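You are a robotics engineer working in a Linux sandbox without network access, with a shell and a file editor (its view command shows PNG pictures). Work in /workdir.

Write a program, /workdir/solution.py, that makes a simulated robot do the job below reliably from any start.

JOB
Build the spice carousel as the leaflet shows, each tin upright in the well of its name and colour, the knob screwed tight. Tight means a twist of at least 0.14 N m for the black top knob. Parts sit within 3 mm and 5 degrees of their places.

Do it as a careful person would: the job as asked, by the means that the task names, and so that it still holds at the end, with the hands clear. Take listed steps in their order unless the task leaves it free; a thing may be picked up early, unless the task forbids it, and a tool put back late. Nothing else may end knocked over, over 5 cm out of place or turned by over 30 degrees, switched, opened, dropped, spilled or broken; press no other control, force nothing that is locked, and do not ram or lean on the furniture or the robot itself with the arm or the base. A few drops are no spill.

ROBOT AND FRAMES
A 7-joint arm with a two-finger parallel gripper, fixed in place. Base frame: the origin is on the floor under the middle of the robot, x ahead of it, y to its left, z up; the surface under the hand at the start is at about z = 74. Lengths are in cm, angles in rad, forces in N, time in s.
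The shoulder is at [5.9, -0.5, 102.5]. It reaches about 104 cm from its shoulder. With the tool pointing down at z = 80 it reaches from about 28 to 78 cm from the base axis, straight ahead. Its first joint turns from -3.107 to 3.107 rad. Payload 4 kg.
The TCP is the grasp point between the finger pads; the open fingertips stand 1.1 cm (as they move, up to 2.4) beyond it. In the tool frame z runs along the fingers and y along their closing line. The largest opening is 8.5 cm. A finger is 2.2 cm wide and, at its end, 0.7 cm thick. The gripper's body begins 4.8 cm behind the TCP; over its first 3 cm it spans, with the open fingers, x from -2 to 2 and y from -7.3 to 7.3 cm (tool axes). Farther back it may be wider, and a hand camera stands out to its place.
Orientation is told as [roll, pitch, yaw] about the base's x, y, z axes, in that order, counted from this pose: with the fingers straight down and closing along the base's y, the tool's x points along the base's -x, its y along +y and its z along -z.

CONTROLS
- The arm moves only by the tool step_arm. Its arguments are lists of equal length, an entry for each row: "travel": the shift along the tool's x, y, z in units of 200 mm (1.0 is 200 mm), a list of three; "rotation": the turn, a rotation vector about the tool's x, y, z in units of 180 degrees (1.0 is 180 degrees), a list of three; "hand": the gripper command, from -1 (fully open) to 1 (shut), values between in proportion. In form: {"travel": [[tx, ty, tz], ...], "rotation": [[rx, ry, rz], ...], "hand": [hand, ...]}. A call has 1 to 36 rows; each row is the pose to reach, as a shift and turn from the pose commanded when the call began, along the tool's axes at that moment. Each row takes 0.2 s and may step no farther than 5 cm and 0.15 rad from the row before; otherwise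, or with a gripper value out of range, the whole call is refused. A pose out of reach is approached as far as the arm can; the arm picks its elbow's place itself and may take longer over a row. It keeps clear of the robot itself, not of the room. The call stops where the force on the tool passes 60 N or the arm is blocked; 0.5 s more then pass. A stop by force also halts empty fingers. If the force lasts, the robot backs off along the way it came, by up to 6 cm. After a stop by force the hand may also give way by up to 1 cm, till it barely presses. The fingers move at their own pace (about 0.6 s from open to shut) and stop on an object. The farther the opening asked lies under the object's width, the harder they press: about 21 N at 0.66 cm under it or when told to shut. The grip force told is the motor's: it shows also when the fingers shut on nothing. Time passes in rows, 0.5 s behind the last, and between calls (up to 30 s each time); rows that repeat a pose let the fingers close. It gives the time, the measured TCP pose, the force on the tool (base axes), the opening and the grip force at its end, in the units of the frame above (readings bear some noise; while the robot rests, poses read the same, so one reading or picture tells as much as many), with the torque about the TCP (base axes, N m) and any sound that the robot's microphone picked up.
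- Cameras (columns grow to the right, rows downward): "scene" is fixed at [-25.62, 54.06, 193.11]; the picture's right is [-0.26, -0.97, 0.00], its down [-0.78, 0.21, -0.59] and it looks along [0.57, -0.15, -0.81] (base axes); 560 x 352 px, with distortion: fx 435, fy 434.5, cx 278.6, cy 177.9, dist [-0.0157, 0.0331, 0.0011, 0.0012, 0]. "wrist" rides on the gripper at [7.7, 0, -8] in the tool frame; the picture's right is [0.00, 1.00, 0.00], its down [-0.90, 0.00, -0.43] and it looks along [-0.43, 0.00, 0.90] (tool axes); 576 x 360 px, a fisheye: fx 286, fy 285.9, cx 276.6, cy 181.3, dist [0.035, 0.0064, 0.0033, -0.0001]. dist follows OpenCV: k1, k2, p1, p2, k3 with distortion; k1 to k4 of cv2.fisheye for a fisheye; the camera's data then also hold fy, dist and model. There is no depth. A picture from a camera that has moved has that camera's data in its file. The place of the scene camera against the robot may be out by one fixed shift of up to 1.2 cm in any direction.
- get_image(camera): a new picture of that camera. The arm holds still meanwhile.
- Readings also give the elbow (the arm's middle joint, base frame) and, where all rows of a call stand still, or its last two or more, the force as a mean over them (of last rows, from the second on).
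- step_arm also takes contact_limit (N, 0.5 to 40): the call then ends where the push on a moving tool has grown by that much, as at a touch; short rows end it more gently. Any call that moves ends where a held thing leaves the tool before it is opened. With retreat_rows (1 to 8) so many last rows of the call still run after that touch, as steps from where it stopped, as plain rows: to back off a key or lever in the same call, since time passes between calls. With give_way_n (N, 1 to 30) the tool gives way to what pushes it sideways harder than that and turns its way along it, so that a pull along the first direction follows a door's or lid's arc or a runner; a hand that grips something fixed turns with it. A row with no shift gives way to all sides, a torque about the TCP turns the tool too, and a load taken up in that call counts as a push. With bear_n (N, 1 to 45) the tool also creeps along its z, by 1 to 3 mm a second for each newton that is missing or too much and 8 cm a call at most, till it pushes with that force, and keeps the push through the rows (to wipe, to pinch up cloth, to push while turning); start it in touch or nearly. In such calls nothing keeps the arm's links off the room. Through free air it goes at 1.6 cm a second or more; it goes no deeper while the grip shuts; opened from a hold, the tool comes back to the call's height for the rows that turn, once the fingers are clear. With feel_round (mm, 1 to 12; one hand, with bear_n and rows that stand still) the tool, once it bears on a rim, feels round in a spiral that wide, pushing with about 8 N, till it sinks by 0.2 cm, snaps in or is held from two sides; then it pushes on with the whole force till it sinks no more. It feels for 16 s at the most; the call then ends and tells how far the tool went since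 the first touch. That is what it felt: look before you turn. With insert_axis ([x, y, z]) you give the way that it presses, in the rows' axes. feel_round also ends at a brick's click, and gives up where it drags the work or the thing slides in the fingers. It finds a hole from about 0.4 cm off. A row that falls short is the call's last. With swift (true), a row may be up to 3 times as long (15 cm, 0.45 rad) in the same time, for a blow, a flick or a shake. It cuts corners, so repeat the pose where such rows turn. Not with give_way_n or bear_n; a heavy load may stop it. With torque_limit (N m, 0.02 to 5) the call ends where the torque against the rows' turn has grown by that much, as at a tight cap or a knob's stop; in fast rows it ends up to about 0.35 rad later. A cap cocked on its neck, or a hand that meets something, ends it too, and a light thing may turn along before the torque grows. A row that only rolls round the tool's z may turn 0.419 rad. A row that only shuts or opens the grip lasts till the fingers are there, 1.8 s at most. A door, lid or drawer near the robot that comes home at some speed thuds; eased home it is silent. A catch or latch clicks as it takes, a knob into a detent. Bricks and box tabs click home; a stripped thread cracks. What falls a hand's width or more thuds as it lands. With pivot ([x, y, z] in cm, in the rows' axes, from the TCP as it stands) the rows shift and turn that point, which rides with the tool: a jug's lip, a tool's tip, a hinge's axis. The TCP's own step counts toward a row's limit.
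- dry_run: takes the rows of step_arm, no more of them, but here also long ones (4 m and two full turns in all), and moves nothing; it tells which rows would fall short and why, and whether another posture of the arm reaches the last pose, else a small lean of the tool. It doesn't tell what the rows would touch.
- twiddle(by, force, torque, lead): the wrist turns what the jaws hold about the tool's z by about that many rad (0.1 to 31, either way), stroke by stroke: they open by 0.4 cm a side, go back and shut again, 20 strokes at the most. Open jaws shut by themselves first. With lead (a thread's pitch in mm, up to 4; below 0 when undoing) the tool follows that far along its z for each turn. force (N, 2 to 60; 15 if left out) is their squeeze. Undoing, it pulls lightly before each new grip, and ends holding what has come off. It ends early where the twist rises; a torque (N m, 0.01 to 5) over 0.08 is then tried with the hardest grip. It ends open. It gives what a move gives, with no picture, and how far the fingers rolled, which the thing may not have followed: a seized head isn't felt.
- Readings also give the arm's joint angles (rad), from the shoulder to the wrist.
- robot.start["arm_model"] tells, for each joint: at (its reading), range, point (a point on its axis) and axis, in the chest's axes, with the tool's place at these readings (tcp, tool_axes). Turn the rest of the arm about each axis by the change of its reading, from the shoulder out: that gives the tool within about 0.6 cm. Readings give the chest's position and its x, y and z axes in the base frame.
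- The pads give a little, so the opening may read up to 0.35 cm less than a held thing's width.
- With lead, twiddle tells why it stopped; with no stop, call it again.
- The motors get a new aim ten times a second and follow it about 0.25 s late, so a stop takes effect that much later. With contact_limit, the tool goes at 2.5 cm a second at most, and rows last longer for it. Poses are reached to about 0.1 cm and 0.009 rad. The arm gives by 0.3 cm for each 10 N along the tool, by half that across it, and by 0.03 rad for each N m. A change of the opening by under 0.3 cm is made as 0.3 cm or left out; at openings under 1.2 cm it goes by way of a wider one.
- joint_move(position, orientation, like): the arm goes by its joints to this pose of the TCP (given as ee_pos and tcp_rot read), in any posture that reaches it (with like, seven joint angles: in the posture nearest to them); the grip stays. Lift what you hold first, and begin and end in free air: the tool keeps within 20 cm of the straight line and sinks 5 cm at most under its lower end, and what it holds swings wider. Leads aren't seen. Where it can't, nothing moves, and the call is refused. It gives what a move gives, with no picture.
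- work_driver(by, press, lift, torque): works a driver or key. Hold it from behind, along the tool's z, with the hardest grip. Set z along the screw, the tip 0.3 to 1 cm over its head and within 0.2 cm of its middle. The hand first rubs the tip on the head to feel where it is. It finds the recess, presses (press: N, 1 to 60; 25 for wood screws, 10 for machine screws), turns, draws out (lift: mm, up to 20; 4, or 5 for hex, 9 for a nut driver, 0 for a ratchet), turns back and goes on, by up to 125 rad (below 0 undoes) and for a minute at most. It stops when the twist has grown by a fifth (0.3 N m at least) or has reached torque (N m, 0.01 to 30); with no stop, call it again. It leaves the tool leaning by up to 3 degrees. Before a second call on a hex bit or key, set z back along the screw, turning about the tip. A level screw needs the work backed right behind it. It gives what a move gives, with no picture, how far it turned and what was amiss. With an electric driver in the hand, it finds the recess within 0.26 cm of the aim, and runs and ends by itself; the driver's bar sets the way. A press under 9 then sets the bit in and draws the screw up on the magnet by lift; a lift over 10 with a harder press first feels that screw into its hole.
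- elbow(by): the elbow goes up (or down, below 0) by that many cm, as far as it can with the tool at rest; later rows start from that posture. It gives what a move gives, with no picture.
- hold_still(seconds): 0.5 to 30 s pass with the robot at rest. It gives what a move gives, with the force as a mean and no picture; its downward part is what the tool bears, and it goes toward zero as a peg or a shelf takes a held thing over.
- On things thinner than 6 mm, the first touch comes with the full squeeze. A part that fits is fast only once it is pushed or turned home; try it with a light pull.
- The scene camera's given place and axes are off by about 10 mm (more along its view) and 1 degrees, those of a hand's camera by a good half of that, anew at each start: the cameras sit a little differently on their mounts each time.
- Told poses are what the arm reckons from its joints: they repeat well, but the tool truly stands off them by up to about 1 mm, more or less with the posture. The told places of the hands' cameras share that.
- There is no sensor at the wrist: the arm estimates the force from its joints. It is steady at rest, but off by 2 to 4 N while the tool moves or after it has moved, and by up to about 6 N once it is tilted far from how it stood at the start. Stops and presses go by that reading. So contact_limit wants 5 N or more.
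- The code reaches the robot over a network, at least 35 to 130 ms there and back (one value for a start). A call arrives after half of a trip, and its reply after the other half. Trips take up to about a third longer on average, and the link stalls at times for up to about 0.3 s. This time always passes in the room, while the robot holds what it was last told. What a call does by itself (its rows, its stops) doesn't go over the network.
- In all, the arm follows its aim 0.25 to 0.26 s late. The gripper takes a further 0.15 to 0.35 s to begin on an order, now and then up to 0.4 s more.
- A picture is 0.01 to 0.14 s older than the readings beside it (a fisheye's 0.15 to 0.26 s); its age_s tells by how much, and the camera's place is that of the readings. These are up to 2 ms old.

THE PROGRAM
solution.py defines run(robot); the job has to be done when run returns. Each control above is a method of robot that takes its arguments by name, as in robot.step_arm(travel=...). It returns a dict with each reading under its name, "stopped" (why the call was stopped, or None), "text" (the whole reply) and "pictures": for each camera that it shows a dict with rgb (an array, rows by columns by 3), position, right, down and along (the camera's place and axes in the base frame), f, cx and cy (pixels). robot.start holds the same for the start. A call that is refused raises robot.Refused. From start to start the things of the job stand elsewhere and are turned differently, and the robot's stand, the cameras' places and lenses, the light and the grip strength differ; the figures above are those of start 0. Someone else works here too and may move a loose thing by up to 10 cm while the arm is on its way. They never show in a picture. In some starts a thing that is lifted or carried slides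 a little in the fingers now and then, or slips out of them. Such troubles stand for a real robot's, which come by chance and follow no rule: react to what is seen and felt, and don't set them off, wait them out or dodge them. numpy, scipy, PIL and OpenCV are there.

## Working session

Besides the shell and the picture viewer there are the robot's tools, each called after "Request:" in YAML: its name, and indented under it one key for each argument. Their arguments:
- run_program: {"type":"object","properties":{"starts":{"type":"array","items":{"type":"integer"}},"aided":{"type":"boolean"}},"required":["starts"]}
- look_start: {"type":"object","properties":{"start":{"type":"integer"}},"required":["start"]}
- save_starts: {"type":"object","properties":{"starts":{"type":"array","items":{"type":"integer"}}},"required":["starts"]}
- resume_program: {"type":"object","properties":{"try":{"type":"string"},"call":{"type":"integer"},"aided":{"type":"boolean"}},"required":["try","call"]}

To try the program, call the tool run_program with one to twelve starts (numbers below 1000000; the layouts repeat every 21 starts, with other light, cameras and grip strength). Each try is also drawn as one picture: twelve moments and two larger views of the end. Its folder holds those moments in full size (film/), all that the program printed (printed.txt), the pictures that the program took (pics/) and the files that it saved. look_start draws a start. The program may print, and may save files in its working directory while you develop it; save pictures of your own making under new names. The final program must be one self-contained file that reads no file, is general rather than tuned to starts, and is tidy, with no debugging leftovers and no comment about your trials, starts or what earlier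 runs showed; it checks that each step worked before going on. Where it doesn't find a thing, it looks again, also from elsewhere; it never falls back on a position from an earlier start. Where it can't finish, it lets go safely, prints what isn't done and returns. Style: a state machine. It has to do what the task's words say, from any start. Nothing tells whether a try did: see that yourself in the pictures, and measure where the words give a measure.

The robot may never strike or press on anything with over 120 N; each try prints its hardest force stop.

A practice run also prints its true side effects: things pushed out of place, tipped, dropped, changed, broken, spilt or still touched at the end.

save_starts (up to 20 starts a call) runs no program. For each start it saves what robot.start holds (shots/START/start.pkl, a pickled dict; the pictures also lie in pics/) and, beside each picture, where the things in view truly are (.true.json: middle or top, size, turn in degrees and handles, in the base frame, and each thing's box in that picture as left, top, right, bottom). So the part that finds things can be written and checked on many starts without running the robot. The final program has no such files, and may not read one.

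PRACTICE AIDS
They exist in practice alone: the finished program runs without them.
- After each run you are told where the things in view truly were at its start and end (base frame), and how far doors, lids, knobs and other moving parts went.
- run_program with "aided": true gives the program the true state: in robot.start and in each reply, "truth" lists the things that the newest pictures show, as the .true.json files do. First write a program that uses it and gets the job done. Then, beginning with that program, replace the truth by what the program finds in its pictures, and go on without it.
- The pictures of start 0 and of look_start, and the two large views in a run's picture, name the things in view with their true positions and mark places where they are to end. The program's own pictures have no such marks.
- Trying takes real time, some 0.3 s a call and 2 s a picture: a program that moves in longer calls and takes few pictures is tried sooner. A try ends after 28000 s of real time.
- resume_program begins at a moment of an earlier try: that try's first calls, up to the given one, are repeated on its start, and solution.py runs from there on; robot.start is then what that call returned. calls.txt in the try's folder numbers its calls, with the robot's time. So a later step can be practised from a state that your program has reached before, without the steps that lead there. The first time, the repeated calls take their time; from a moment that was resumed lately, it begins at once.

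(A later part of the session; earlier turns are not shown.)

```bash
cd /workdir && cat src/d_find.py src/e_bench.py
```

```text
# ---------------------------------------------------------------- finding things


def patch(picture, centre, inner, outer):
    """The median colour of a level ring-shaped patch, or None if much of it is hidden."""
    outward = heading(np.linspace(0, 2 * np.pi, 24, endpoint=False))
    rgb, seen = picture.colours(centre + outward * np.linspace(inner, outer, 4)[:, None, None])
    return np.median(rgb[seen], axis=0) if seen.mean() > 0.6 else None


def tint(rgb):
    """Red and blue against green, and brightness, all as logarithms."""
    red, green, blue = np.moveaxis(np.log(np.maximum(rgb, 0) + 12), -1, 0)
    return np.stack([red - green, blue - green, (red + green + blue) / 3], -1)


def find_foot(picture, near, within):
    """The middle of the marble foot: the roundest pale grey disc of its size."""
    plan = Plan(near, within + 10, 0.2)
    score, _ = plan.roundness(picture, FOOT_TOP, FOOT_RADIUS)
    for xy, _ in plan.peaks(score, 0.6, 4):
        colour = patch(picture, at_height(xy, FOOT_TOP), 2, 7)
        if colour is not None and colour.min() > 0.62 * colour.max() and colour.max() > 70:
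            return xy if apart(xy, near) < within else None
    return None


def find_well_patterns(picture, near, within, base=TABLE):
    """Poses, the best first, at which six wells and a rim show. The spin is open to 60 degrees."""
    plan = Plan(near, within + 10, 0.15)
    wells, _ = plan.roundness(picture, base + 1.2, WELL_RADIUS - 0.1)
    wells = ndimage.maximum_filter(wells, 2)
    rim, _ = plan.roundness(picture, base + PLATE_HEIGHT, PLATE_RADIUS)
    spins = np.radians(np.arange(0, 60, 2))
    scores = np.array([sum(np.roll(wells, -np.round(step[:2] / plan.pitch).astype(int), (0, 1))
                           for step in well_centres(0, 0, spin, 0)) for spin in spins])
    best = (scores.max(0) + 2 * rim) / 8
    poses = []
    for xy, score in plan.peaks(best, 0.3, 8):
        i, j = np.round((xy - plan.xy[0, 0]) / plan.pitch).astype(int)
        if apart(xy, near) < within:
            poses.append((np.append(xy, spins[scores[:, i, j].argmax()]), score))
    return poses


def calibrate(pictures, foot, turntables):
    """The camera's mount, and the poses of foot and turntables, from views of different yaw."""
    def outlines(values):
        circles = foot_outline(values[6:8])
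        for pose in values[12:].reshape(-1, 3):
            circles += turntable_outline(pose)
        for k, circle in enumerate(circles):
            circle.radius += values[8 if k == 0 else 9 if circle.radius > 8 else
                                    10 if circle.side == NEAR_SIDE else 11]
        return circles

    def remount(values):
        for picture in pictures:
            picture.remount(values[:6])
        return values[:6] / [1, 1, 1, 0.02, 0.02, 0.02]

    values = np.concatenate([np.zeros(6), foot, np.zeros(4), *turntables])
    landmarks = []
    for picture in pictures:
        picture.remount(values[:6])
        sightings = [(6, FOOT_TOP, find_foot(picture, foot, 4))]
        for k, pose in enumerate(turntables):
            sightings += [(12 + 3 * k, TABLE + PLATE_HEIGHT, found)
                          for found, _ in find_well_patterns(picture, pose, 4)[:1]]
        landmarks += [(picture, k, z, picture.pixels(at_height(xy, z)))
                      for k, z, xy in sightings if xy is not None]

    def landmark_misses(trial):
        prior = remount(trial)
        return np.concatenate([prior, (trial - values)[6:] * 0.01] + [
            picture.pixels(at_height(trial[k:], z)) - pixel for picture, k, z, pixel in landmarks])

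    values = least_squares(landmark_misses, values, loss="soft_l1").x
    for span in (0.45, 0.25, 0.15):
        remount(values)
        edges = [(picture, k, picture.edge_rays(circle, span)[0])
                 for picture in pictures for k, circle in enumerate(outlines(values))]

        def edge_misses(trial):
            prior, circles = remount(trial), outlines(trial)
            return np.concatenate([prior, trial[8:12] * 20] + [
                picture.misses(rays, circles[k]) for picture, k, rays in edges if len(rays)])

        fit = least_squares(edge_misses, values, loss="cauchy", f_scale=0.6, x_scale="jac",
                            max_nfev=12)
        values = fit.x
    remount(values)
    return values, float(np.median(np.abs(fit.fun))), len(fit.fun)


def bench_tint(picture, xy, inner=3.5, outer=9.0):
    """The tint of the wood round a place, or None if too little of it shows."""
    outward = heading(np.linspace(0, 2 * np.pi, 32, endpoint=False))
    rgb, seen = picture.colours(at_height(xy, TABLE)
                                + outward * np.linspace(inner, outer, 8)[:, None, None])
    tints = tint(rgb[seen])
    wood = tints[(np.abs(tints[:, 0] - 0.33) < 0.28) & (np.abs(tints[:, 1] + 0.5) < 0.4)]
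    return np.median(wood, axis=0) if len(wood) > 20 else None


def steepness(picture, point):
    sight = picture.place - point
    return sight[..., 2] / np.linalg.norm(sight, axis=-1)


def face_tint(pictures, centre, face, bench=(3.5, 9.0)):
    """The tint of a level face against the bench, from the three steepest views of it."""
    tints = []
    for picture in sorted(pictures, key=lambda p: -steepness(p, centre)):
        colour, wood = patch(picture, centre, *face), bench_tint(picture, centre, *bench)
        if colour is not None and wood is not None and (
                not tints or steepness(picture, centre) > 0.8):
            tints.append(tint(colour) - wood)
    return np.median(tints[:3], axis=0) if tints else np.full(3, 9.0)


def tint_gap(seen, name, brightness=0.6):
    return float(np.linalg.norm((seen - TINTS[name]) * [1, 1, brightness]))


def name_turntable(pictures, pose):
    """Which turntable this is, and its spin counted to its first well."""
    tints = [face_tint(pictures, centre, (0.6, 1.3), (9, 16))
             for centre in well_centres(*pose, TABLE + WELL_FLOOR)]
    _, name, first = min((sum(min(tint_gap(tints[(first + k) % 6], spice, 0.2), 1)
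                              for k, spice in enumerate(spices)), name, first)
                         for name, spices in WELLS.items() for first in range(6))
    return name, wrap(pose[2] - first * np.pi / 3)


def round_tops(pictures, kind, near, within, base=TABLE):
    """Places, the best first, where the views agree on a top of this kind: (xy, roundness)."""
    radius, height = SHAPES[kind].rim
    plan = Plan(near, within + 3, 0.125)
    total, weights = 0, 1e-3
    for picture in pictures:
        score, showing = plan.roundness(picture, base + height, radius)
        steep = steepness(picture, plan.at(base + height))
        weight = ((showing > 0.75) & (steep > 0.35)) * (steep ** 3 * 35 / (
            picture.place[2] - base - height)) ** 2
        total, weights = total + weight * score / np.maximum(showing, 0.75), weights + weight
    peaks = plan.peaks(total / (weights + 0.02), 0.35, 1.5)
    return [(xy, score) for xy, score in peaks if apart(xy, near) < within]


def find_leaflet(pictures, foot, along):
    """The middle and the direction of the leaflet's lower edge: paper behind it, wood in front."""
    plan = Plan(foot, 70, 0.5)
    total, weights = np.zeros(plan.xy.shape[:2]), 1e-3
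    for picture in pictures:
        rgb, seen = plan.lay(picture, TABLE)
        wood = bench_tint(picture, foot, 9, 25)
        if wood is not None:
            pale = (tint(rgb) - wood) @ [1, -1, 0] < -0.25
            weight = seen * steepness(picture, plan.at(TABLE)) ** 6
            total, weights = total + weight * pale, weights + weight
    paper = (total / weights).astype(np.float32)
    offsets = Plan((0, 0), LEAFLET_WIDTH / 2 + 6, plan.pitch).xy
    best = (0.0, None, None)
    for angle in along + np.radians(np.arange(-40, 41, 2)):
        u, v = np.moveaxis(offsets @ about_z(angle)[:2, :2], -1, 0)
        beside = np.abs(u) - LEAFLET_WIDTH / 2
        behind, before = np.abs(v - 1.5) < 1.2, np.abs(v + 1.5) < 1.2
        sheet, wood = behind & (beside < 0), before & (beside < 0)
        ends = behind & (np.abs(beside - 3) < 2)
        kernel = sheet / sheet.sum() - wood / wood.sum() - 0.3 * ends / ends.sum()
        score = cv2.filter2D(paper, -1, kernel, borderType=cv2.BORDER_CONSTANT)
        u, v = np.moveaxis((plan.xy - foot[:2]) @ about_z(angle)[:2, :2], -1, 0)
        score[(np.abs(u) > 30) | (v < 8) | (v > 50)] = 0
        cell = np.unravel_index(score.argmax(), score.shape)
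        if score[cell] > best[0]:
            best = (float(score[cell]), plan.xy[cell], angle)
    return best


# ---------------------------------------------------------------- what stands where


def cylinder(base, radius, height):
    """Points all over the top and the side of an upright cylinder."""
    rings = ([(radius, z) for z in np.arange(height, 0, -1.5)]
             + [(r, height) for r in np.arange(radius - 1.2, 0, -1.2)])
    return np.vstack([base + z * UP + r * heading(np.linspace(0, 2 * np.pi, int(8 + 8 * r)))
                      for r, z in rings])


@dataclass
class Part:
    name: str
    place: np.ndarray = None    # the middle of its base; None while that is not known
    spin: float = 0.0           # of a turntable: the direction of its first well
    fitted: bool = False

    @property
    def kind(self):
        return KINDS[self.name]

    @property
    def shape(self):
        return SHAPES[self.kind]

    @property
    def width(self):
        return PLATE_RADIUS if self.kind == "turntable" else self.shape.radius

    def solid(self):
        points = cylinder(self.place, self.shape.radius, self.shape.height)
        if self.kind == "turntable":
            points = np.vstack([points, cylinder(self.place, PLATE_RADIUS, PLATE_HEIGHT)])
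        return points


class Bench:
    """All that is known of the parts and of what is in the hand's way."""

    def __init__(self):
        self.parts = {name: Part(name) for name in KINDS}
        self.foot = None
        self.along = None       # the bench's long direction, from the pale turntable to the dark
        self.leaflet = np.zeros((0, 3))
        self.spread = None      # the area over which the parts lay at first

    def known(self, without=None):
        return [p for p in self.parts.values() if p.place is not None and p is not without]

    def set_leaflet(self, middle, along):
        self.along = along
        across, rise = (g.ravel() for g in np.meshgrid(np.linspace(-0.5, 0.5, 30),
                                                       np.linspace(0, 1, 20)))
        face = np.stack([across * (LEAFLET_WIDTH + 1), rise * LEAFLET_SETBACK - 0.5,
                         rise * LEAFLET_HEIGHT], -1)
        sides = [face[np.abs(across) == 0.5] * [1, 1, share] for share in np.linspace(0, 0.9, 10)]
        self.leaflet = np.vstack([face, *sides]) @ about_z(along).T + at_height(middle, TABLE)

    def solid(self, without=None):
        """Points on everything that the hand has to keep clear of."""
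        return np.vstack([self.leaflet, cylinder(self.foot, FOOT_RADIUS + 0.1, FOOT_TOP - TABLE),
                          cylinder(self.foot, POST_RADIUS, POST_TOP - TABLE),
                          *(part.solid() for part in self.known(without))])

    def free_radius(self, xy, without=None):
        """How far it is from a place on the bench to the nearest thing."""
        gaps = [apart(xy, part.place) - part.width for part in self.known(without)]
        low = self.leaflet[self.leaflet[:, 2] < TABLE + 8]
        return min(apart(xy, self.foot) - FOOT_RADIUS, *gaps,
                   np.hypot(*(low[:, :2] - xy[:2]).T).min(initial=99))

    def well(self, tin):
        """The turntable that takes this tin, and the well's number on it."""
        name = next(name for name, spices in WELLS.items() if tin.name in spices)
        return self.parts[name], WELLS[name].index(tin.name)

    def goal(self, part):
        """Where the part's base is to end."""
        if part.kind != "tin":
            return at_height(self.foot, SEATS[part.name])
        table, number = self.well(part)
        return well_centres(*self.foot[:2], table.spin, SEATS[table.name] + WELL_FLOOR)[number]

    def entry(self, part):
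        """The height of the part's base from which it is lowered to its goal."""
        return self.goal(part)[2] + 7.2 if part.kind == "tin" else POST_TOP + 2.0

    def top_tier(self):
        """The uppermost turntable on the post, if any, and the tins that stand in it."""
        table = next((self.parts[name] for name in ("dark", "pale") if self.parts[name].fitted), None)
        return table, [self.parts[name] for name in (WELLS[table.name] if table else ())
                       if self.parts[name].fitted]

    def fit_carousel(self, picture):
        """Fits the place of the post, and the spin of the top tier, to a picture."""
        table, tins = self.top_tier()
        if table is None:
            return fit_outline([picture], foot_outline, [*self.foot[:2], 0.0])
        starts = [[*self.foot[:2], table.spin + turn] for turn in (0, 0.1, -0.1)]
        if len(tins) < 6:
            picture = picture.without(*(cylinder(tin.place, 2.2, 5.6) for tin in tins))
            return best_fit([picture], lambda pose: turntable_outline(pose, table.place[2]), starts)
        return best_fit([picture], lambda pose: [
            part_outline("tin", base)[0] for base in well_centres(*pose, tins[0].place[2])], starts)

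    def move_carousel(self, xy, spin):
        self.foot = at_height(xy, TABLE)
        table, _ = self.top_tier()
        if table:
            table.spin = spin
        for part in self.parts.values():
            if part.fitted:
                part.place = self.goal(part)

    def locate(self, pictures, parts, near, within):
        """Gives each of these small parts the free, round top of the best colour, if any fits."""
        for part in parts:
            part.place = None
        for kind in ("tin", "ring", "sleeve", "knob", "collar"):
            wanted, shape = [part for part in parts if part.kind == kind], SHAPES[kind]
            if not wanted:
                continue
            tops = [top for top in round_tops(pictures, kind, near, within)
                    if self.free_radius(top[0]) > shape.radius - 0.5][:30]
            costs = np.zeros((len(wanted), len(tops) + len(wanted)))
            for column, (xy, roundness) in enumerate(tops):
                seen = face_tint(pictures, at_height(xy, TABLE + shape.height), shape.face)
                gaps = [tint_gap(seen, part.name, 0.3 if kind == "sleeve" else 0.6)
                        for part in wanted]
                costs[:, column] = np.maximum(gaps, 0.1) - roundness + 0.3
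            for row, column in zip(*linear_sum_assignment(costs)):
                if column < len(tops):
                    wanted[row].place = at_height(tops[column][0], TABLE)
```

```bash
cd /workdir && cat src/f_plan.py
```

```text
# ---------------------------------------------------------------- planning moves

HOVER = 8.0             # the hand comes down on a part from this height, and lifts it as far
PLAY, SLACK = 1.4, 0.8  # by which the jaws open wider than the part to take it, and to let it go
BODY_RADIUS, BODY_START, WRIST_RADIUS = 3.8, 10.2, 5.0
BOX_MARGINS = np.array([0.0, 0.0, 0.2, 0.2, 0.2, 0.2, 0.2, 0.3, 0.4, 0.4, 0.6])
AMPLE, SCANT = 0.35, 0.1        # room beyond those margins
CARRYING_TILT = 0.3
JOINT_LEVERS = np.array([50, 40, 20, 30, 15, 15, 8])    # about how far the hand goes for each rad

# Leans of the hand, the best first. It leans to reach far, and so that the post passes by the palm.
REACHING = np.radians([0, 10, 20, 30, 40, 50, 60])
THREADING = np.radians([0, 30, 35, 50, 55, -35, -40])


@dataclass
class Hold:
    """How a part sits in the hand: the hand's lean against it, and its base in tool axes."""
    lean: float
    base: np.ndarray

    @classmethod
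    def planned(cls, shape, lean):
        """The part's axis passes through the pads, on their middle line where that can be."""
        s, c = abs(np.sin(lean)), np.cos(lean)
        rise = shape.contact - shape.tips
        behind = max((rise - PAD_HALF_WIDTH * s) / c, 0.35 if s < 0.7 else 0.7)
        aside = ((rise - behind * c) / s - PAD_HALF_WIDTH) * np.sign(lean) if lean else 0.0
        contact = np.array([aside, 0.0, fingertip(2 * shape.radius) - behind])
        return cls(lean, contact - shape.contact * hand_axes(0, lean).T @ UP)

    def hand_pose(self, place, yaw):
        axes = hand_axes(yaw, self.lean)
        return place - axes @ self.base, axes

    def part_pose(self, position, axes):
        return position + axes @ self.base, axes @ hand_axes(0, self.lean).T


@dataclass
class Way:
    """How the hand comes down on a place: its yaw, the posture above, the room that it leaves."""
    yaw: float
    above: np.ndarray
    room: float

    @property
    def merit(self):
        strain = abs(self.above[4]) + abs(self.above[6]) + 4 * max(0.6 - abs(self.above[5]), 0)
        return min(self.room, 0.8) + 0.2 * min(self.room, 2.0) - 0.08 * strain


@dataclass
class Errand:
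    """A plan to take a part, and to fit it or, if it has a stopover, to set it down there."""
    part: Part
    hold: Hold
    take: Way
    leave: Way
    stopover: np.ndarray = None


def off_segment(points, start, end):
    span = end - start
    share = np.clip((points - start) @ span / (span @ span), 0, 1)
    return np.linalg.norm(points - start - share[:, None] * span, axis=1)


class Pilot:
    """Chooses poses and paths that keep the arm clear of the things on the bench."""

    def __init__(self, arm, bench):
        self.arm, self.bench = arm, bench

    def room(self, q, opening, points, pose=None):
        """The least distance from hand and forearm to the points and to the bench top."""
        position, axes, elbow = self.arm.pose_at(q)
        position, axes = pose or (position, axes)
        body, wrist = (position - back * axes[:, 2] for back in (BODY_START, self.arm.hand_length))
        boxes = hand_boxes(opening)
        lowest = position[2] + np.minimum(boxes[:, 0] * axes[2], boxes[:, 1] * axes[2]).sum(1)
        rooms = [*(lowest - TABLE - BOX_MARGINS)[2:], body[2] - TABLE - BODY_RADIUS,
                 wrist[2] - TABLE - WRIST_RADIUS,
                 off_segment(points, wrist + 6 * axes[:, 2], wrist).min() - WRIST_RADIUS - 0.5,
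                 off_segment(points, wrist, elbow).min() - WRIST_RADIUS - 1.5]
        local = (points - position) @ axes
        local[:, 1] = np.abs(local[:, 1])
        local = local[(np.abs(local - [2, 0, -11]) < [11, 11, 17]).all(1)]
        off_body = np.hypot(np.maximum(np.hypot(local[:, 0], local[:, 1]) - BODY_RADIUS, 0),
                            np.maximum(local[:, 2] + BODY_START, 0)) - 0.3
        outside = np.maximum(np.maximum(boxes[:, 0] - local[:, None], local[:, None] - boxes[:, 1]), 0)
        off_boxes = np.linalg.norm(outside, axis=2) - BOX_MARGINS
        return min(*rooms, off_body.min(initial=3), off_boxes.min(initial=3))

    def ways(self, part, hold, place, least, rise=HOVER, play=PLAY):
        """The ways to take or leave the part at a place, coming straight down from rise above."""
        points, ways = self.bench.solid(without=part), []
        for yaw in self.arm.azimuth(place) + np.radians(np.arange(-180, 180, 7.5)):
            position, axes = hold.hand_pose(place, yaw)
            for side in (1, -1) if hold.lean else (1,):
                line = [self.arm.posture(position + z * UP, axes, side) for z in (0, rise / 2, rise)]
                if all(q is not None for q in line) and np.abs(np.diff(line, axis=0)).max() < 0.55:
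                    room = self.room(line[0], 2 * part.shape.radius + play, points, (position, axes))
                    ways += [Way(yaw, line[-1], room)] * int(room > least)
        return ways

    def ways_to_fit(self, part, hold, least):
        goal = self.bench.goal(part)
        return self.ways(part, hold, goal, least, self.bench.entry(part) - goal[2], SLACK)

    def leans(self, part):
        return {"tin": REACHING[:4], "knob": REACHING[:1]}.get(part.kind, THREADING)

    def join(self, part, hold, takes, leaves, stopover=None):
        """The errand with the best pair of ways between which the part can be carried level."""
        pairs = sorted(product(takes, leaves), key=lambda pair: (
            0.05 * np.abs(pair[0].above - pair[1].above).sum() - pair[0].merit - pair[1].merit))
        for take, leave in pairs[:3] + pairs[3::len(pairs) // 5 + 1]:
            if self.route(take.above, leave.above, 2 * part.shape.radius, (part, hold)):
                return Errand(part, hold, take, leave, stopover)
        return None

    def direct_errands(self, part, least):
        """Plans to take the part and fit it with one grip."""
        for lean in self.leans(part):
            hold = Hold.planned(part.shape, lean)
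            takes = self.ways(part, hold, part.place, least)
            yield takes and self.join(part, hold, takes, self.ways_to_fit(part, hold, least))

    def free_places(self, part):
        """Open places on the bench within easy reach, the best first."""
        bench = self.bench
        cells = Plan(bench.foot, 60, 2.0).xy.reshape(-1, 2)
        reach = np.hypot(*(cells - self.arm.shoulder[:2]).T)
        cells = cells[(bench.spread.find_simplex(cells) >= 0) & (np.abs(reach - 52) < 16)]
        rated = [(bench.free_radius(xy, part) - part.width, xy) for xy in cells
                 if apart(xy, part.place) > 3]
        rated.sort(key=lambda r: 0.05 * apart(r[1], part.place) - min(r[0], 6))
        places = []
        for gap, xy in rated:
            if gap > 1.5 and all(apart(xy, other) > 5 for other in places):
                places.append(at_height(xy, TABLE))
        return places[:12]

    def ferry_errands(self, part, least):
        """Plans to move the part to a place from which it can be fitted."""
        holds = (Hold.planned(part.shape, lean) for lean in self.leans(part))
        final = next((hold for hold in holds if self.ways_to_fit(part, hold, least)), None)
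        places = [place for place in self.free_places(part)
                  if final and self.ways(part, final, place, AMPLE)]
        for lean in REACHING:
            hold = Hold.planned(part.shape, lean)
            takes = self.ways(part, hold, part.place, least)
            for place in places if takes else ():
                yield self.join(part, hold, takes, self.ways(part, hold, place, least), place)

    def errand(self, parts):
        """The simplest roomy plan for the first of these parts that has one, or None."""
        return next((errand for part in parts for least in (AMPLE, SCANT)
                     for plans in (self.direct_errands, self.ferry_errands)
                     for errand in plans(part, least) if errand), None)

    def viewpoint(self, target, height, turn=0.0):
        """A posture from which the camera sees a place from as nearly straight above as can be."""
        azimuth = self.arm.azimuth(target)
        for back in sorted(np.arange(-30, 61, 3), key=abs):
            slant = np.arctan2(back, height) * np.cos(turn)
            axes = hand_axes(azimuth + turn, CAMERA_TILT + slant - (0.3 if turn else 0.1))
            eye = at_height(target, TABLE + height) - back * heading(azimuth)
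            position = eye - axes @ CAMERA_PLACE
            q = self.arm.posture(position, axes)
            if q is not None and abs(q[4]) < 2 and apart(position, self.arm.shoulder) > 28:
                return q
        raise Trouble("no view of a place on the bench")

    def raised(self, q, height):
        """The posture with the TCP at this height or more, the hand turned alike where it can be."""
        position, axes, _ = self.arm.pose_at(q)
        if position[2] > height - 1:
            return q
        for inward in (0, 3, 6, 10):
            point = at_height(position, height) - inward * heading(self.arm.azimuth(position))
            lifted = self.arm.posture(point, axes, np.sign(q[5]))
            if lifted is not None and np.abs(lifted - q).max() < 1:
                return lifted
        return q - np.eye(7)[1] * (height - position[2]) / apart(position, self.arm.shoulder)

    def clearance(self, q, opening, points, load):
        """The room that arm and load leave in a posture; none if the load is tilted much."""
        position, axes, _ = self.arm.pose_at(q)
        room = min(self.room(q, opening, points), position[2] - TABLE - 4)
        if not load:
            return room
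        part, hold = load
        base, axes = hold.part_pose(position, axes)
        local = (points - base) @ axes
        beside = np.maximum(np.hypot(local[:, 0], local[:, 1]) - part.width, 0)
        under = np.maximum(np.maximum(-local[:, 2], local[:, 2] - part.shape.height), 0)
        level = axes[2, 2] > np.cos(CARRYING_TILT)
        return min(room, np.hypot(beside, under).min(), base[2] - TABLE) if level else -9.0

    def route(self, start, end, opening, load=None):
        """The postures of the lowest path through free air, or None."""
        points, verdicts = self.bench.solid(without=load and load[0]), {}
        ends = [(self.arm.pose_at(q)[0], max(self.clearance(q, opening, points, load), 0.2))
                for q in (start, end)]

        def roomy(q):
            position = self.arm.pose_at(q)[0]
            needed = min(2.0, *(room + 0.1 * np.linalg.norm(position - at) for at, room in ends))
            return self.clearance(q, opening, points, load) > needed - 0.3

        def clear(a, b):
            if (*a, *b) not in verdicts:
                shares = np.linspace(0, 1, int(np.abs(b - a) @ JOINT_LEVERS / 2) + 2)[1:]
                verdicts[(*a, *b)] = all(roomy(a + (b - a) * share)
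                                         for first in range(5) for share in shares[first::5])
            return verdicts[(*a, *b)]

        for height in np.arange(min(at[2] for at, _ in ends), TABLE + 55, 3.0):
            first, last = self.raised(start, height), self.raised(end, height)
            for path in ([start, last, end], [start, first, end], [start, first, last, end]):
                legs = [(a, b) for a, b in zip(path, path[1:]) if a is not b]
                if all(clear(*leg) for leg in legs):
                    return [b for _, b in legs]
        return None

    def travel(self, q, pose=None, load=None):
        """Goes to a posture through free air; load is the part in the hand, with its hold."""
        path = self.route(self.arm.joints, q, self.arm.opening, load)
        if not path:
            raise Trouble("no free path")
        for via in path:
            if self.arm.swing(via, pose if via is q else None):
                raise Trouble(f"stopped on the way: {self.arm.reading['stopped']}")
```

```bash
cd /workdir && cat src/g_job.py
```

```text
# ---------------------------------------------------------------- the job

# Where the survey looks: along and across the bench, from the foot.
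SURVEY = ((20, 5), (42, 10), (42, -15), (20, -17), (0, -17), (-20, -17), (-42, -15), (-42, 10),
          (-20, 5))
SURVEY_HEIGHT = 40.0


class Job:
    """The state machine. Each state is a method that returns the next state."""

    def __init__(self, robot):
        self.robot = robot
        self.arm = Arm(robot)
        self.bench = Bench()
        self.pilot = Pilot(self.arm, self.bench)
        self.mount = np.zeros(6)
        self.turntables = []
        self.errand = None
        self.goal = None

    # ---- looking

    def look(self, between_fingers=False):
        """A picture from where the hand is. The fingers are left out, except round a small part."""
        self.arm.follow([self.arm.aim])
        picture = Picture(self.robot.get_image(camera="wrist")["pictures"]["wrist"], self.mount)
        if not between_fingers:
            picture.hide_fingers(self.arm.opening)
        return picture

    def look_down(self, target, height=SURVEY_HEIGHT, turn=0.0):
        q = self.pilot.viewpoint(target, height, turn)
        if self.bench.spread is not None:
            self.pilot.travel(q)
        elif self.arm.swing(q):
            raise Trouble("stopped on the way to a view")
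        return self.look()

    # ---- states that find things

    def find_foot(self):
        arm = self.arm
        arm.glide(at_height(arm.position, max(arm.position[2], TABLE + 36)))
        ahead = arm.azimuth(arm.position)
        for aside in (0, -0.5, 0.5, -1.0, 1.0, -1.6, 1.6):
            target = at_height(arm.shoulder + 46 * heading(ahead + aside), TABLE)
            picture = self.look_down(target, 54)
            foot = find_foot(picture, target, 50)
            if foot is not None:
                self.bench.foot = at_height(foot, TABLE)
                return self.calibrate
        raise Trouble("the foot is not in sight")

    def calibrate(self):
        bench = self.bench
        pictures = [self.look_down(bench.foot, turn=turn) for turn in (2.1, -2.1, 0.0)]
        poses = [pose for pose, _ in find_well_patterns(pictures[-1], bench.foot, 40)[:2]]
        values, miss, _ = calibrate(pictures, bench.foot[:2], poses)
        self.mount, bench.foot = values[:6], at_height(values[6:], TABLE)
        for pose in values[12:].reshape(-1, 3):
            name, spin = name_turntable(pictures, pose)
            bench.parts[name].place, bench.parts[name].spin = at_height(pose, TABLE), spin
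        along = bearing(bench.parts["dark"].place - bench.parts["pale"].place)
        score, middle, along = find_leaflet(pictures, bench.foot, along)
        bench.set_leaflet(middle, along)
        print("calibrated", miss, score, self.mount.round(3), bench.foot.round(2))
        self.views = pictures
        return self.survey

    def survey(self):
        bench = self.bench
        pictures = self.views + [
            self.look_down(bench.foot + about_z(bench.along) @ [u, v, 0]) for u, v in SURVEY]
        small = [p for p in bench.parts.values() if p.kind != "turntable" and not p.fitted]
        bench.locate(pictures, small, bench.foot, 62)
        bench.spread = Delaunay([part.place[:2] for part in bench.known()])
        self.views = []
        print("missing", [p.name for p in small if p.place is None])
        return self.choose

    # ---- states that move parts

    def choose(self):
        for step in STEPS:
            parts = [self.bench.parts[name] for name in step if not self.bench.parts[name].fitted]
            if parts:
                self.errand = self.pilot.errand(parts)
                if self.errand is None:
                    raise Trouble("no plan")
                return self.reach
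        return None

    def sight(self, part, slack):
        """Corrects a part's place by a look from where the hand is."""
        picture = self.look(between_fingers=part.kind != "turntable")
        start = np.array([*part.place[:2], part.spin])
        fit = best_fit([picture], lambda pose: part_outline(
            part.kind, at_height(pose, part.place[2]), about_z(pose[2])),
            [start, *(start + slack * heading(np.arange(4) * np.pi / 2))])
        print("  sight", part.name, (fit.pose - start).round(2), fit.agreeing, fit.due)
        if fit.share < 0.3:
            raise Trouble(f"the {part.name} is not where it was")
        part.place, part.spin = at_height(fit.pose, part.place[2]), fit.pose[2]

    def search(self):
        bench, part = self.bench, self.errand.part
        near = part.place
        self.arm.rise(HOVER)
        pictures = [self.look_down(near + 7 * heading(self.arm.azimuth(near) + turn), 32)
                    for turn in (1.0, -1.0, np.pi)]
        if part.kind == "turntable":
            pose = find_well_patterns(pictures[-1], near, 14)[0][0]
            pose = fit_outline(pictures, turntable_outline, pose).pose
            part.place, part.spin = at_height(pose, TABLE), name_turntable(pictures, pose)[1]
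        else:
            bench.locate(pictures, [part], near, 14)
        print("  search", part.name, part.place)
        return self.choose if part.place is not None else None

    def reach(self):
        """Brings the open fingers to just above the height of the tins, over the part."""
        part, hold, way = self.errand.part, self.errand.hold, self.errand.take
        self.arm.set_opening(2 * part.shape.radius + PLAY)
        self.pilot.travel(way.above, hold.hand_pose(part.place + HOVER * UP, way.yaw))
        self.arm.glide(*hold.hand_pose(part.place + (6.7 - part.shape.tips) * UP, way.yaw), step=1.5)
        self.sight(part, 0.4)
        return self.grasp

    def grasp(self):
        arm, part, hold, way = self.arm, self.errand.part, self.errand.hold, self.errand.take
        position, axes = hold.hand_pose(part.place, way.yaw)
        arm.glide(at_height(position, arm.aim[0][2]), axes)
        if arm.glide(position, axes, step=1.0, contact_limit=7):
            raise Trouble("the hand met something on the way down")
        self.sight(part, 0.2)
        position, axes = hold.hand_pose(part.place, way.yaw)
        if apart(position, arm.position) > 0.15:
            arm.glide(position, axes)
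        hold.base = (part.place - arm.position) @ arm.axes * [1, 0, 1]
        arm.set_opening(0)
        if abs(arm.opening - 2 * part.shape.radius + 0.1) > 0.35:
            raise Trouble("the grip missed")
        if arm.rise(HOVER):
            raise Trouble("stopped in lifting " + arm.reading["stopped"])
        return self.carry

    def check_hold(self, picture):
        """Measures how far the part has slid down in the fingers, and allows for it."""
        part, hold = self.errand.part, self.errand.hold
        base, axes = hold.part_pose(self.arm.position, self.arm.axes)
        turned = axes @ about_z(part.spin - self.errand.take.yaw)
        fit = best_fit([picture], lambda shift: part_outline(
            part.kind, base + axes[:, 1:] @ shift, turned),
            [[0, -slide] for slide in (0, 0.4, 0.8, 1.2, 1.6)], spans=(0.25, 0.12))
        print("  hold", part.name, fit.pose.round(2), fit.agreeing, fit.due)
        if fit.share < 0.3:
            raise Trouble(f"the {part.name} sits askew in the fingers")
        if fit.pose[1] < -0.25:
            hold.base = hold.base + fit.pose[1] * axes[:, 2] @ self.arm.axes

    def carry(self):
        arm, bench, errand = self.arm, self.bench, self.errand
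        part, hold, way = errand.part, errand.hold, errand.leave
        fitting = errand.stopover is None
        self.goal = bench.goal(part) if fitting else errand.stopover
        entry = bench.entry(part) if fitting else self.goal[2] + HOVER
        self.pilot.travel(way.above, hold.hand_pose(at_height(self.goal, entry), way.yaw),
                          (part, hold))
        picture = self.look(between_fingers=part.kind != "turntable")
        if arm.opening < part.shape.radius:
            raise Trouble("left the tool")
        self.check_hold(picture)
        if not fitting:
            return self.set_down
        picture.hide_fingers(arm.opening)
        picture.hide(cylinder(hold.part_pose(arm.position, arm.axes)[0], part.width + 0.15,
                              part.shape.height + 0.1))
        fit = bench.fit_carousel(picture)
        table, _ = bench.top_tier()
        print("  carousel", (fit.pose - [*bench.foot[:2], table.spin if table else 0]).round(3),
              fit.agreeing, fit.due)
        if fit.due > 40:
            if fit.share < 0.25:
                raise Trouble("the carousel is not where it was")
            mean = 0.7 * bench.foot[:2] + 0.3 * fit.pose[:2]
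            bench.move_carousel(fit.pose, fit.pose[2])
            self.goal = bench.goal(part)
            bench.move_carousel(mean, fit.pose[2])
        arm.glide(*hold.hand_pose(at_height(self.goal, entry - 0.5), way.yaw))
        return {"tin": self.seat_tin, "knob": self.screw_knob}.get(part.kind, self.thread)

    def height_over_goal(self):
        return self.errand.hold.part_pose(self.arm.position, self.arm.axes)[0][2] - self.goal[2]

    def lower(self, to, step, limit):
        """Lowers the part to a height over its goal; tells whether it met something."""
        stopped = self.arm.rise(to - self.height_over_goal(), step, contact_limit=limit)
        if self.arm.opening < self.errand.part.shape.radius:
            raise Trouble("left the tool")
        return stopped

    def let_go(self, rise):
        part = self.errand.part
        part.place = self.goal
        part.spin += self.errand.leave.yaw - self.errand.take.yaw
        self.arm.set_opening(2 * part.shape.radius + SLACK)
        self.arm.rise(rise)

    def set_down(self):
        self.lower(-0.3, 1.0, 6)
        print("  set", self.height_over_goal())
        self.let_go(HOVER)
        return self.choose

    def thread(self):
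        part = self.errand.part
        over_tip = POST_TOP - self.goal[2]
        if self.lower(over_tip - 1.8, 0.3, 6):
            self.arm.feel_for_hole()
            print("  felt", self.arm.position, self.height_over_goal())
        if self.height_over_goal() > 0.3:
            self.lower(-0.3, 0.6, 10)
        print("  seated", part.name, round(self.height_over_goal(), 2))
        if self.height_over_goal() > 1.0:
            raise Trouble("it did not go down the post")
        self.let_go(over_tip + 2)
        return self.confirm

    def seat_tin(self):
        self.lower(2.0, 1.0, 7)
        self.lower(-0.3, 0.3, 6)
        print("  seated", round(self.height_over_goal(), 2))
        if self.height_over_goal() > 0.45:
            self.arm.feel_for_hole()
            print("  felt", round(self.height_over_goal(), 2))
        if self.height_over_goal() > 0.45:
            raise Trouble("the tin did not go into its well")
        self.let_go(7.2)
        return self.confirm

    def screw_knob(self):
        arm = self.arm
        self.lower(0.0, 0.3, 6)
        print("  knob at", round(self.height_over_goal(), 2))
        self.look()
        for _ in range(3):
            arm.note(self.robot.twiddle(by=25, force=20, torque=0.2, lead=1.25))
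            self.look()
            print("  knob at", round(self.height_over_goal(), 2))
            if arm.reading["stopped"]:
                break
        self.let_go(5)
        return self.confirm

    def confirm(self):
        part = self.errand.part
        picture = self.look(between_fingers=part.kind != "turntable")
        start = np.array([*part.place[:2], part.spin])
        fit = best_fit([picture], lambda pose: part_outline(
            part.kind, at_height(pose, part.place[2]), about_z(pose[2])), [start])
        print("  confirm", part.name, (fit.pose - start).round(2), fit.agreeing, fit.due)
        part.spin, part.fitted = fit.pose[2], True
        return self.choose

    def run(self, state=None):
        state = state or self.find_foot
        troubles = 0
        while state:
            try:
                state = self.step(state)
            except Trouble as trouble:
                print("trouble:", trouble)
                troubles += 1
                slipped = "left the tool" in str(trouble)
                if slipped:
                    self.arm.set_opening(8)
                    self.look()
                    self.errand.part.place = at_height(self.arm.position, TABLE)
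                state = self.search if troubles < 5 and (slipped or state in (self.reach, self.grasp)) else None

    def step(self, state):
        return state()


def run(robot):
    Job(robot).run()
```

```bash
cd /workdir && cat dev/spy.py dev/ld.py dev/st.py dev/show.py dev/build.py dev/simplan.py dev/slides.py; ls runs; ls runs/017_start4 | head; tail -60 runs/017_start4/log.txt
```

```text
# ======== development hooks ========
import pickle as _pk, time as _tm, base64 as _b64, zlib as _zl, traceback as _tb
_LOG=open('log.txt','w'); _print=print
def print(*a):
    _print(*a,file=_LOG); _LOG.flush()
    if str(a[0]).startswith(('Not done','Done','CRASH')): _print(*a)
np.set_printoptions(precision=2,suppress=True,linewidth=170)
class _Spy:
    def __init__(s,r,n=0): s.r=r; s.start=r.start; s.Refused=r.Refused; s.n=n; s.meta=[]; s.job=None; s.state=''; s.truths=[]
    def __getattr__(s,name):
        f=getattr(s.r,name)
        def call(**k):
            t=_tm.time()
            try: o=f(**k)
            except s.r.Refused as e:
                print('   #%d REFUSED'%s.n,name,str(e)[:200]); raise
            s.n+=1
            if 'truth' in o: s.truths.append((s.n,o['truth']))
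            if name=='get_image':
                j=s.job; e=j.errand
                s.meta.append(dict(n=s.n,state=s.state,part=e and e.part.name,hold=e and (e.hold.lean,e.hold.base.copy()),place=e and e.part.place,reading={a:b for a,b in j.arm.reading.items() if a not in('pictures','truth','arm_model')},mount=j.mount,foot=j.bench.foot,parts={p.name:(p.place,p.spin,p.fitted) for p in j.bench.parts.values()},cam={a:b for a,b in o['pictures'][k['camera']].items() if a!='rgb'}))
                print('   #%d picture'%s.n)
            else:
                opt={a:b for a,b in k.items() if a not in('travel','rotation','hand','position','orientation','like','insert_axis')}
                if opt or o['stopped'] or name!='step_arm':
                    txt=' | '.join(l for l in o['text'].split('\n') if not l.startswith(('clock','ee_pos','tcp_rot','force:','moment:','finger_','joint angles','elbow','chest','truth','joints allow')))
                    print('   #%d'%s.n,name,opt or '','t%.0f'%o['clock'],np.array(o['ee_pos']),'F',np.round(o['force'],1),'gap',o['finger_gap'],txt.replace('the force on the tool changed by as much as was asked; the commanded pose now lies on the row\'s line, as far along as the tool got','TOUCH')[:420])
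            return o
        return call
def _dump(j,state):
    d={k:v for k,v in j.__dict__.items() if k not in('robot','arm','pilot','views')}
    return _pk.dumps((_plain(d),state.__name__,j.arm.command,j.robot.n))
def _plain(v):
    if type(v).__name__ in('Part','Bench','Hold','Errand','Way'): return ('@',type(v).__name__,_plain(v.__dict__))
    if isinstance(v,Delaunay): return ('@','Delaunay',v.points)
    if isinstance(v,dict): return {k:_plain(x) for k,x in v.items() if k!='views'}
    if isinstance(v,list): return [_plain(x) for x in v]
    if callable(v): return ('@','state',v.__name__)
    return v
def _build(v,j,memo):
    if isinstance(v,tuple) and len(v)==3 and isinstance(v[0],str) and v[0]=='@':
        if v[1]=='Delaunay': return Delaunay(v[2])
        if v[1]=='state': return getattr(j,v[2])
        if v[1]=='Part' and v[2]['name'] in memo: return memo[v[2]['name']]
        o=Bench() if v[1]=='Bench' else object.__new__(globals()[v[1]]); o.__dict__.update(_build(v[2],j,memo))
        if v[1]=='Part': memo[o.name]=o
        return o
    if isinstance(v,dict): return {k:_build(x,j,memo) for k,x in v.items()}
    if isinstance(v,list): return [_build(x,j,memo) for x in v]
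    return v
_RESUME=None
_HOOK=None
def run(robot):
    spy=_Spy(robot); t0=_tm.time(); states={}
    if _RESUME:
        d,name,cmd,n,model=_pk.loads(_zl.decompress(_b64.b64decode(_RESUME)))
        spy.start=dict(spy.start); spy.start.update(model); spy.n=n
    j=Job(spy); spy.job=j; first=None
    if _RESUME:
        j.__dict__.update(_build(d,j,{})); j.pilot=Pilot(j.arm,j.bench); j.arm.command=cmd; first=getattr(j,name); j.views=[]
        j.arm.note(spy.hold_still(seconds=.5))
    model={k:spy.start[k] for k in('arm_model','chest position')}
    inner=j.step
    def step(state):
        spy.state=state.__name__; e=j.errand
        print('== %s after #%d'%(state.__name__,spy.n),(e.part.name,round(np.degrees(e.hold.lean)),'ferry' if e.stopover is not None else '') if e and state.__name__!='choose' else '','%.0fs'%(_tm.time()-t0))
        states[spy.n]=_pk.loads(_dump(j,state))+(model,)
        if _HOOK:
            r=_HOOK(j,state)
            if r is not False: return r
        return inner(state)
    j.step=step
    try: j.run(first)
    except Exception: print('CRASH',_tb.format_exc()[-1500:])
    print('Done in %.0f s, %d calls, fitted %d'%(_tm.time()-t0,spy.n,sum(p.fitted for p in j.bench.parts.values())))
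    _pk.dump(dict(meta=spy.meta,states=states,truths=spy.truths),open('meta.pkl','wb'))
import glob,pickle,time,os,sys
import numpy as np
np.set_printoptions(precision=2,suppress=True,linewidth=170)
for f in sorted(glob.glob('/workdir/src/*.py')): exec(compile(open(f).read(),f,'exec'))
def load(d,mount=np.zeros(6)):
    log,truth=pickle.load(open(d+'/log.pkl','rb'))
    return [masked(Picture(p,mount),o['finger_gap']) for t,o,p in log],[t for t,o,p in log],truth
def u8(I): return np.clip(I,0,255).astype(np.uint8)[:,:,::-1].copy()
def sheet(ims,n,name='a'):
    ims=list(ims)
    while len(ims)%n: ims.append(np.zeros_like(ims[0]))
    cv2.imwrite(f'/workdir/v/{name}.png',np.vstack([np.hstack(ims[i:i+n]) for i in range(0,len(ims),n)]))
def metas(run):
    import json
    M=pickle.load(open(f'/workdir/runs/{run}/meta.pkl','rb')); out=[]
    files=sorted(f for f in glob.glob(f'/workdir/runs/{run}/pics/*_wrist.png') if not f.endswith('/000_wrist.png'))
    files=sorted(files,key=lambda f:int(os.path.basename(f).split('_')[0]))[-len(M['meta']):]
    for m,f in zip(M['meta'],files): m['file']=f; out.append(m)
    return out
def masked(p,g): p.hide_fingers(g); return p
def pic(m,mount=None,mask=True):
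    d=dict(m['cam'],rgb=cv2.imread(m['file'])[:,:,::-1]); p=Picture(d,m['mount'] if mount is None else mount); return masked(p,m['reading']['finger_gap']) if mask else p
def tool(m): return np.array(m['reading']['ee_pos']),Rotation.from_euler('xyz',m['reading']['tcp_rot']).as_matrix()@AT_REST
def shown(m):
    I=cv2.imread(m['file']); cv2.putText(I,'%d %s %s'%(m['n'],m['state'],m['part']),(4,16),0,.55,(0,255,255),2); return I
def draw(I,p,c,col=(0,0,255),k=1,o=(0,0)):
    for q in p.pixels(c.centre+c.radius*heading(np.linspace(0,6.283,40))@c.axes.T): cv2.circle(I,tuple(((q-o+.5)*k-.5).round().astype(int)),1 if k>1 else 0,col,-1)
exec(open('/workdir/dev/ld.py').read())
_src=open('/workdir/dev/spy.py').read(); exec(_src[_src.index('def _build'):_src.index('_RESUME=None')])
class FakeRobot:
    class Refused(Exception): pass
def state(run,n):
    M=pickle.load(open(f'/workdir/runs/{run}/meta.pkl','rb')); d,name,cmd,n,model=M['states'][n]
    r=FakeRobot(); start=pickle.load(open('/workdir/shots/%d/start.pkl'%(int(run.split('start')[1])%21),'rb')); r.start=dict(start,**model)
    j=Job(r); j.__dict__.update(_build(d,j,{})); j.pilot=Pilot(j.arm,j.bench)
    ms=[m for m in M['meta'] if m['n']<=n]; j.arm.note(ms[-1]['reading']); return j
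exec(open('/workdir/dev/ld.py').read())
ms=metas(sys.argv[1]); a,b=int(sys.argv[2]),int(sys.argv[3]); k=float(sys.argv[4]) if len(sys.argv)>4 else 1
ims=[cv2.resize(shown(m),None,fx=k,fy=k,interpolation=cv2.INTER_AREA) for m in ms if a<=m['n']<=b]
sheet(ims,min(len(ims),int(3/k)))
"""build.py final | dev [hook.py] [--resume RUN CALL]"""
import sys,glob,pickle,zlib,base64
src=''.join(open(f).read() for f in sorted(glob.glob('/workdir/src/*.py')))
a=sys.argv[1:]
if a[0]=='dev':
    src+=open('/workdir/dev/spy.py').read()
    if '--resume' in a:
        i=a.index('--resume'); st=pickle.load(open(f'/workdir/runs/{a[i+1]}/meta.pkl','rb'))['states'][int(a[i+2])]
        print('resume in state',st[1]); src+='\n_RESUME=%r\n'%base64.b64encode(zlib.compress(pickle.dumps(st))).decode(); a=a[:i]
    for h in a[1:]: src+='\n'+open(h).read()
open('/workdir/solution.py','w').write(src); compile(src,'solution.py','exec')
exec(open('/workdir/dev/ld.py').read())
class R: start=pickle.load(open('/workdir/shots/0/start.pkl','rb'))
def simulate(B,verbose=True):
    A=Arm(R); Pl=Pilot(A,B); out=[]
    B.spread=Delaunay([p.place[:2] for p in B.known()]); q=Pl.viewpoint(B.foot,40)
    for step in STEPS:
        while True:
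            todo=[B.parts[n] for n in step if not B.parts[n].fitted]
            if not todo: break
            t0=time.time(); e=Pl.errand(todo)
            if e is None:
                out.append('NONE:'+','.join(p.name for p in todo))
                for p in todo: p.place=B.goal(p); p.fitted=True
                break
            r=apart(e.part.place,A.shoulder)
            r0=Pl.route(q,e.take.above,2*e.part.shape.radius+PLAY); r1=Pl.route(e.take.above,e.leave.above,2*e.part.shape.radius,(e.part,e.hold)); q=e.leave.above
            out.append('%s(r%d)%s L%d %.1f/%.1f %s,%d'%(e.part.name[:5],r,'' if e.stopover is None else '>F',round(np.degrees(e.hold.lean)),e.take.room,e.leave.room,len(r0) if r0 else 'NOROUTE',len(r1)))
            if e.stopover is not None: e.part.place=e.stopover
            else: e.part.place=B.goal(e.part); e.part.fitted=True
            e.part.spin+=e.leave.yaw-e.take.yaw
            if time.time()-t0>2.5: out[-1]+=' [%ds]'%(time.time()-t0)
    return out
if __name__=='__main__':
    for d,B in pickle.load(open('/tmp/BB.pkl','rb')).items():
        t=time.time(); print(d,'foot r',round(apart(B.foot,[6,0])),'; '.join(simulate(B)),'%.0fs'%(time.time()-t))
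exec(open('/workdir/dev/ld.py').read())
NAME={'pale':'pale wooden turntable','dark':'dark wooden turntable','sleeve':'long steel spacer','collar':'brass collar','knob':'black top knob','first ring':'white bearing ring','second ring':'white bearing ring'}
def truth_of(T,m,near):
    ts=[t for t in T.get(m['n'],[]) if t['name']==NAME.get(m['part'],m['part']+' tin')]
    return min(ts,key=lambda t:np.linalg.norm(mid(t)-near)) if ts else None
def mid(t): return np.array(t.get('center',t.get('middle',t.get('centre'))),float)
if __name__=='__main__':
  for r in sys.argv[1:]:
    T=dict(pickle.load(open(f'runs/{r}/meta.pkl','rb'))['truths'])
    print(list(T.values())[-1][0])
    for m in metas(r):
        if m['reading']['finger_force']>5 and m['reading']['finger_gap']>1:
            base,ax=Hold(*m['hold']).part_pose(*tool(m)); c=base+ax[:,2]*SHAPES[KINDS[m['part']]].height/2
            t=truth_of(T,m,c)
            if t: print(r,m['n'],m['state'],m['part'],(mid(t)-c)@ax,{k:v for k,v in t.items() if k not in('name','box','center','middle','centre')})
003_start0
004_start12
005_start12
006_start12
007_start1
008_start0
008_start1
008_start3
008_start4
008_start7
008_start9
009_start9
010_start9
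011_start5
012_start20
013_start1
013_start9
014_start0
014_start3
015_start0
015_start3
016_start0
016_start3
017_start3
017_start4
calls.txt
film
film.png
log.txt
meta.pkl
pics
printed.txt
solution.py
== confirm after #447 ('sumac', 0, '') 680s
   #449 picture
  confirm sumac [-0.07  0.01  0.  ] 35 49
== choose after #449  681s
== reach after #449 ('collar', 0, '') 682s
   #451 joint_move  t720 [38.   36.1  93.89] F [2.7 1.8 3.7] gap 3.8 
   #452 joint_move  t722 [38.02 36.13 84.84] F [0.9 2.6 3. ] gap 3.8 
   #455 picture
  sight collar [-0.06 -0.1  -0.  ] 67 68
== grasp after #455 ('collar', 0, '') 687s
   #457 step_arm {'contact_limit': 7} t728 [37.91 35.98 76.88] F [0.6 1.1 1.9] gap 3.8 
   #459 picture
  sight collar [ 0.02 -0.01 -0.  ] 54 68
== carry after #461 ('collar', 0, '') 693s
   #462 joint_move  t734 [38.04 35.85 96.84] F [ 0.1  2.  -2. ] gap 2.41 
   #463 joint_move  t736 [58.27 33.1  99.4 ] F [-0.2  4.3  0.2] gap 2.41 
   #465 picture
  hold collar [-0.09 -0.01] 50 68
  carousel [-0.08 -0.13 -0.  ] 82 120
== thread after #466 ('collar', 0, '') 699s
   #467 step_arm {'contact_limit': 6} t741 [58.12 33.18 95.7 ] F [1.1 3.1 1.9] gap 2.41 
   #468 step_arm {'contact_limit': 10} t743 [58.14 33.17 94.36] F [-0.5  3.3  8.8] gap 2.41 
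  seated collar 0.08
== confirm after #470 ('collar', 0, '') 709s
   #472 picture
  confirm collar [-0.01  0.06  0.  ] 37 68
== choose after #472  711s
== reach after #472 ('knob', 0, '') 711s
   #474 joint_move  t751 [57.47  3.89 94.9 ] F [1.  2.4 0. ] gap 4.6 
   #475 joint_move  t752 [57.52  3.92 85.9 ] F [-0.1  1.3  2.5] gap 4.6 
   #478 picture
  sight knob [-0.2   0.05  0.  ] 25 43
== grasp after #478 ('knob', 0, '') 715s
   #480 step_arm {'contact_limit': 7} t758 [57.31  4.   77.88] F [ 2.1 -0.1  1.8] gap 4.6 
   #482 picture
  sight knob [-0.03 -0.06  0.  ] 18 43
== carry after #484 ('knob', 0, '') 721s
   #485 joint_move  t764 [57.41  3.81 98.02] F [ 2.3  2.1 -0.4] gap 3.41 
   #486 joint_move  t767 [ 58.26  33.16 100.44] F [ 2.8 -0.1  0. ] gap 3.41 
   #488 picture
  hold knob [ 0.01 -0.02] 19 43
  carousel [-0.08 -0.1  -0.  ] 79 117
== screw_knob after #489 ('knob', 0, '') 726s
   #490 step_arm {'contact_limit': 6} t771 [58.19 33.27 98.43] F [3.2 4.2 1.7] gap 3.35 stopped in row 8: TOUCH
  knob at 1.13
   #492 picture
   #493 twiddle {'by': 25, 'force': 20, 'torque': 0.2, 'lead': 1.25} t835 [58.21 33.26 98.12] F [ 2.2  0.  -0.6] gap 4.91 mean force: [2.16, 0.03, -0.54] | fingers rolled: 15.533 | strokes: 6
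   #495 picture
  knob at 0.83
   #496 twiddle {'by': 25, 'force': 20, 'torque': 0.2, 'lead': 1.25} t898 [58.23 33.33 97.91] F [ 0.3  1.2 -0.4] gap 5.01 mean force: [0.25, 1.11, -0.48] | fingers rolled: 12.566 | strokes: 5
   #498 picture
  knob at 0.62
   #499 twiddle {'by': 25, 'force': 20, 'torque': 0.2, 'lead': 1.25} t963 [58.21 33.31 97.73] F [ 2.3  1.3 -0.3] gap 5.01 mean force: [2.23, 1.3, -0.25] | fingers rolled: 9.442 | strokes: 6 | stopped: the twist at the wrist rose to the torque asked for
   #501 picture
  knob at 0.44
== confirm after #503 ('knob', 0, '') 957s
   #505 picture
  confirm knob [-0.12  0.21  0.  ] 22 43
== choose after #505  958s
Done in 958 s, 505 calls, fitted 19
```

View /workdir/start0/pics/000_scene.png

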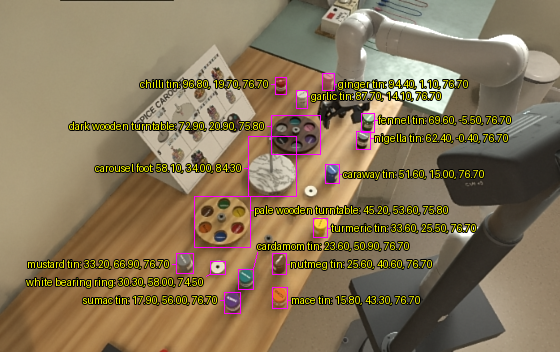

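```bash
cd /workdir && python3 dev/show.py 017_start4 476 506 0.8 && tail -30 runs/017_start4/printed.txt | cut -c1-400; tail -12 runs/017_start4/calls.txt | cut -c1-300
```

```text
Done in 958 s, 505 calls, fitted 19
494 836.8 s step_arm
495 836.9 s get_image
496 897.8 s twiddle
497 898.9 s step_arm
498 898.9 s get_image
499 963.4 s twiddle
500 965.0 s step_arm
501 965.1 s get_image
502 966.4 s step_arm
503 968.0 s step_arm
504 968.7 s step_arm
505 968.8 s get_image
```

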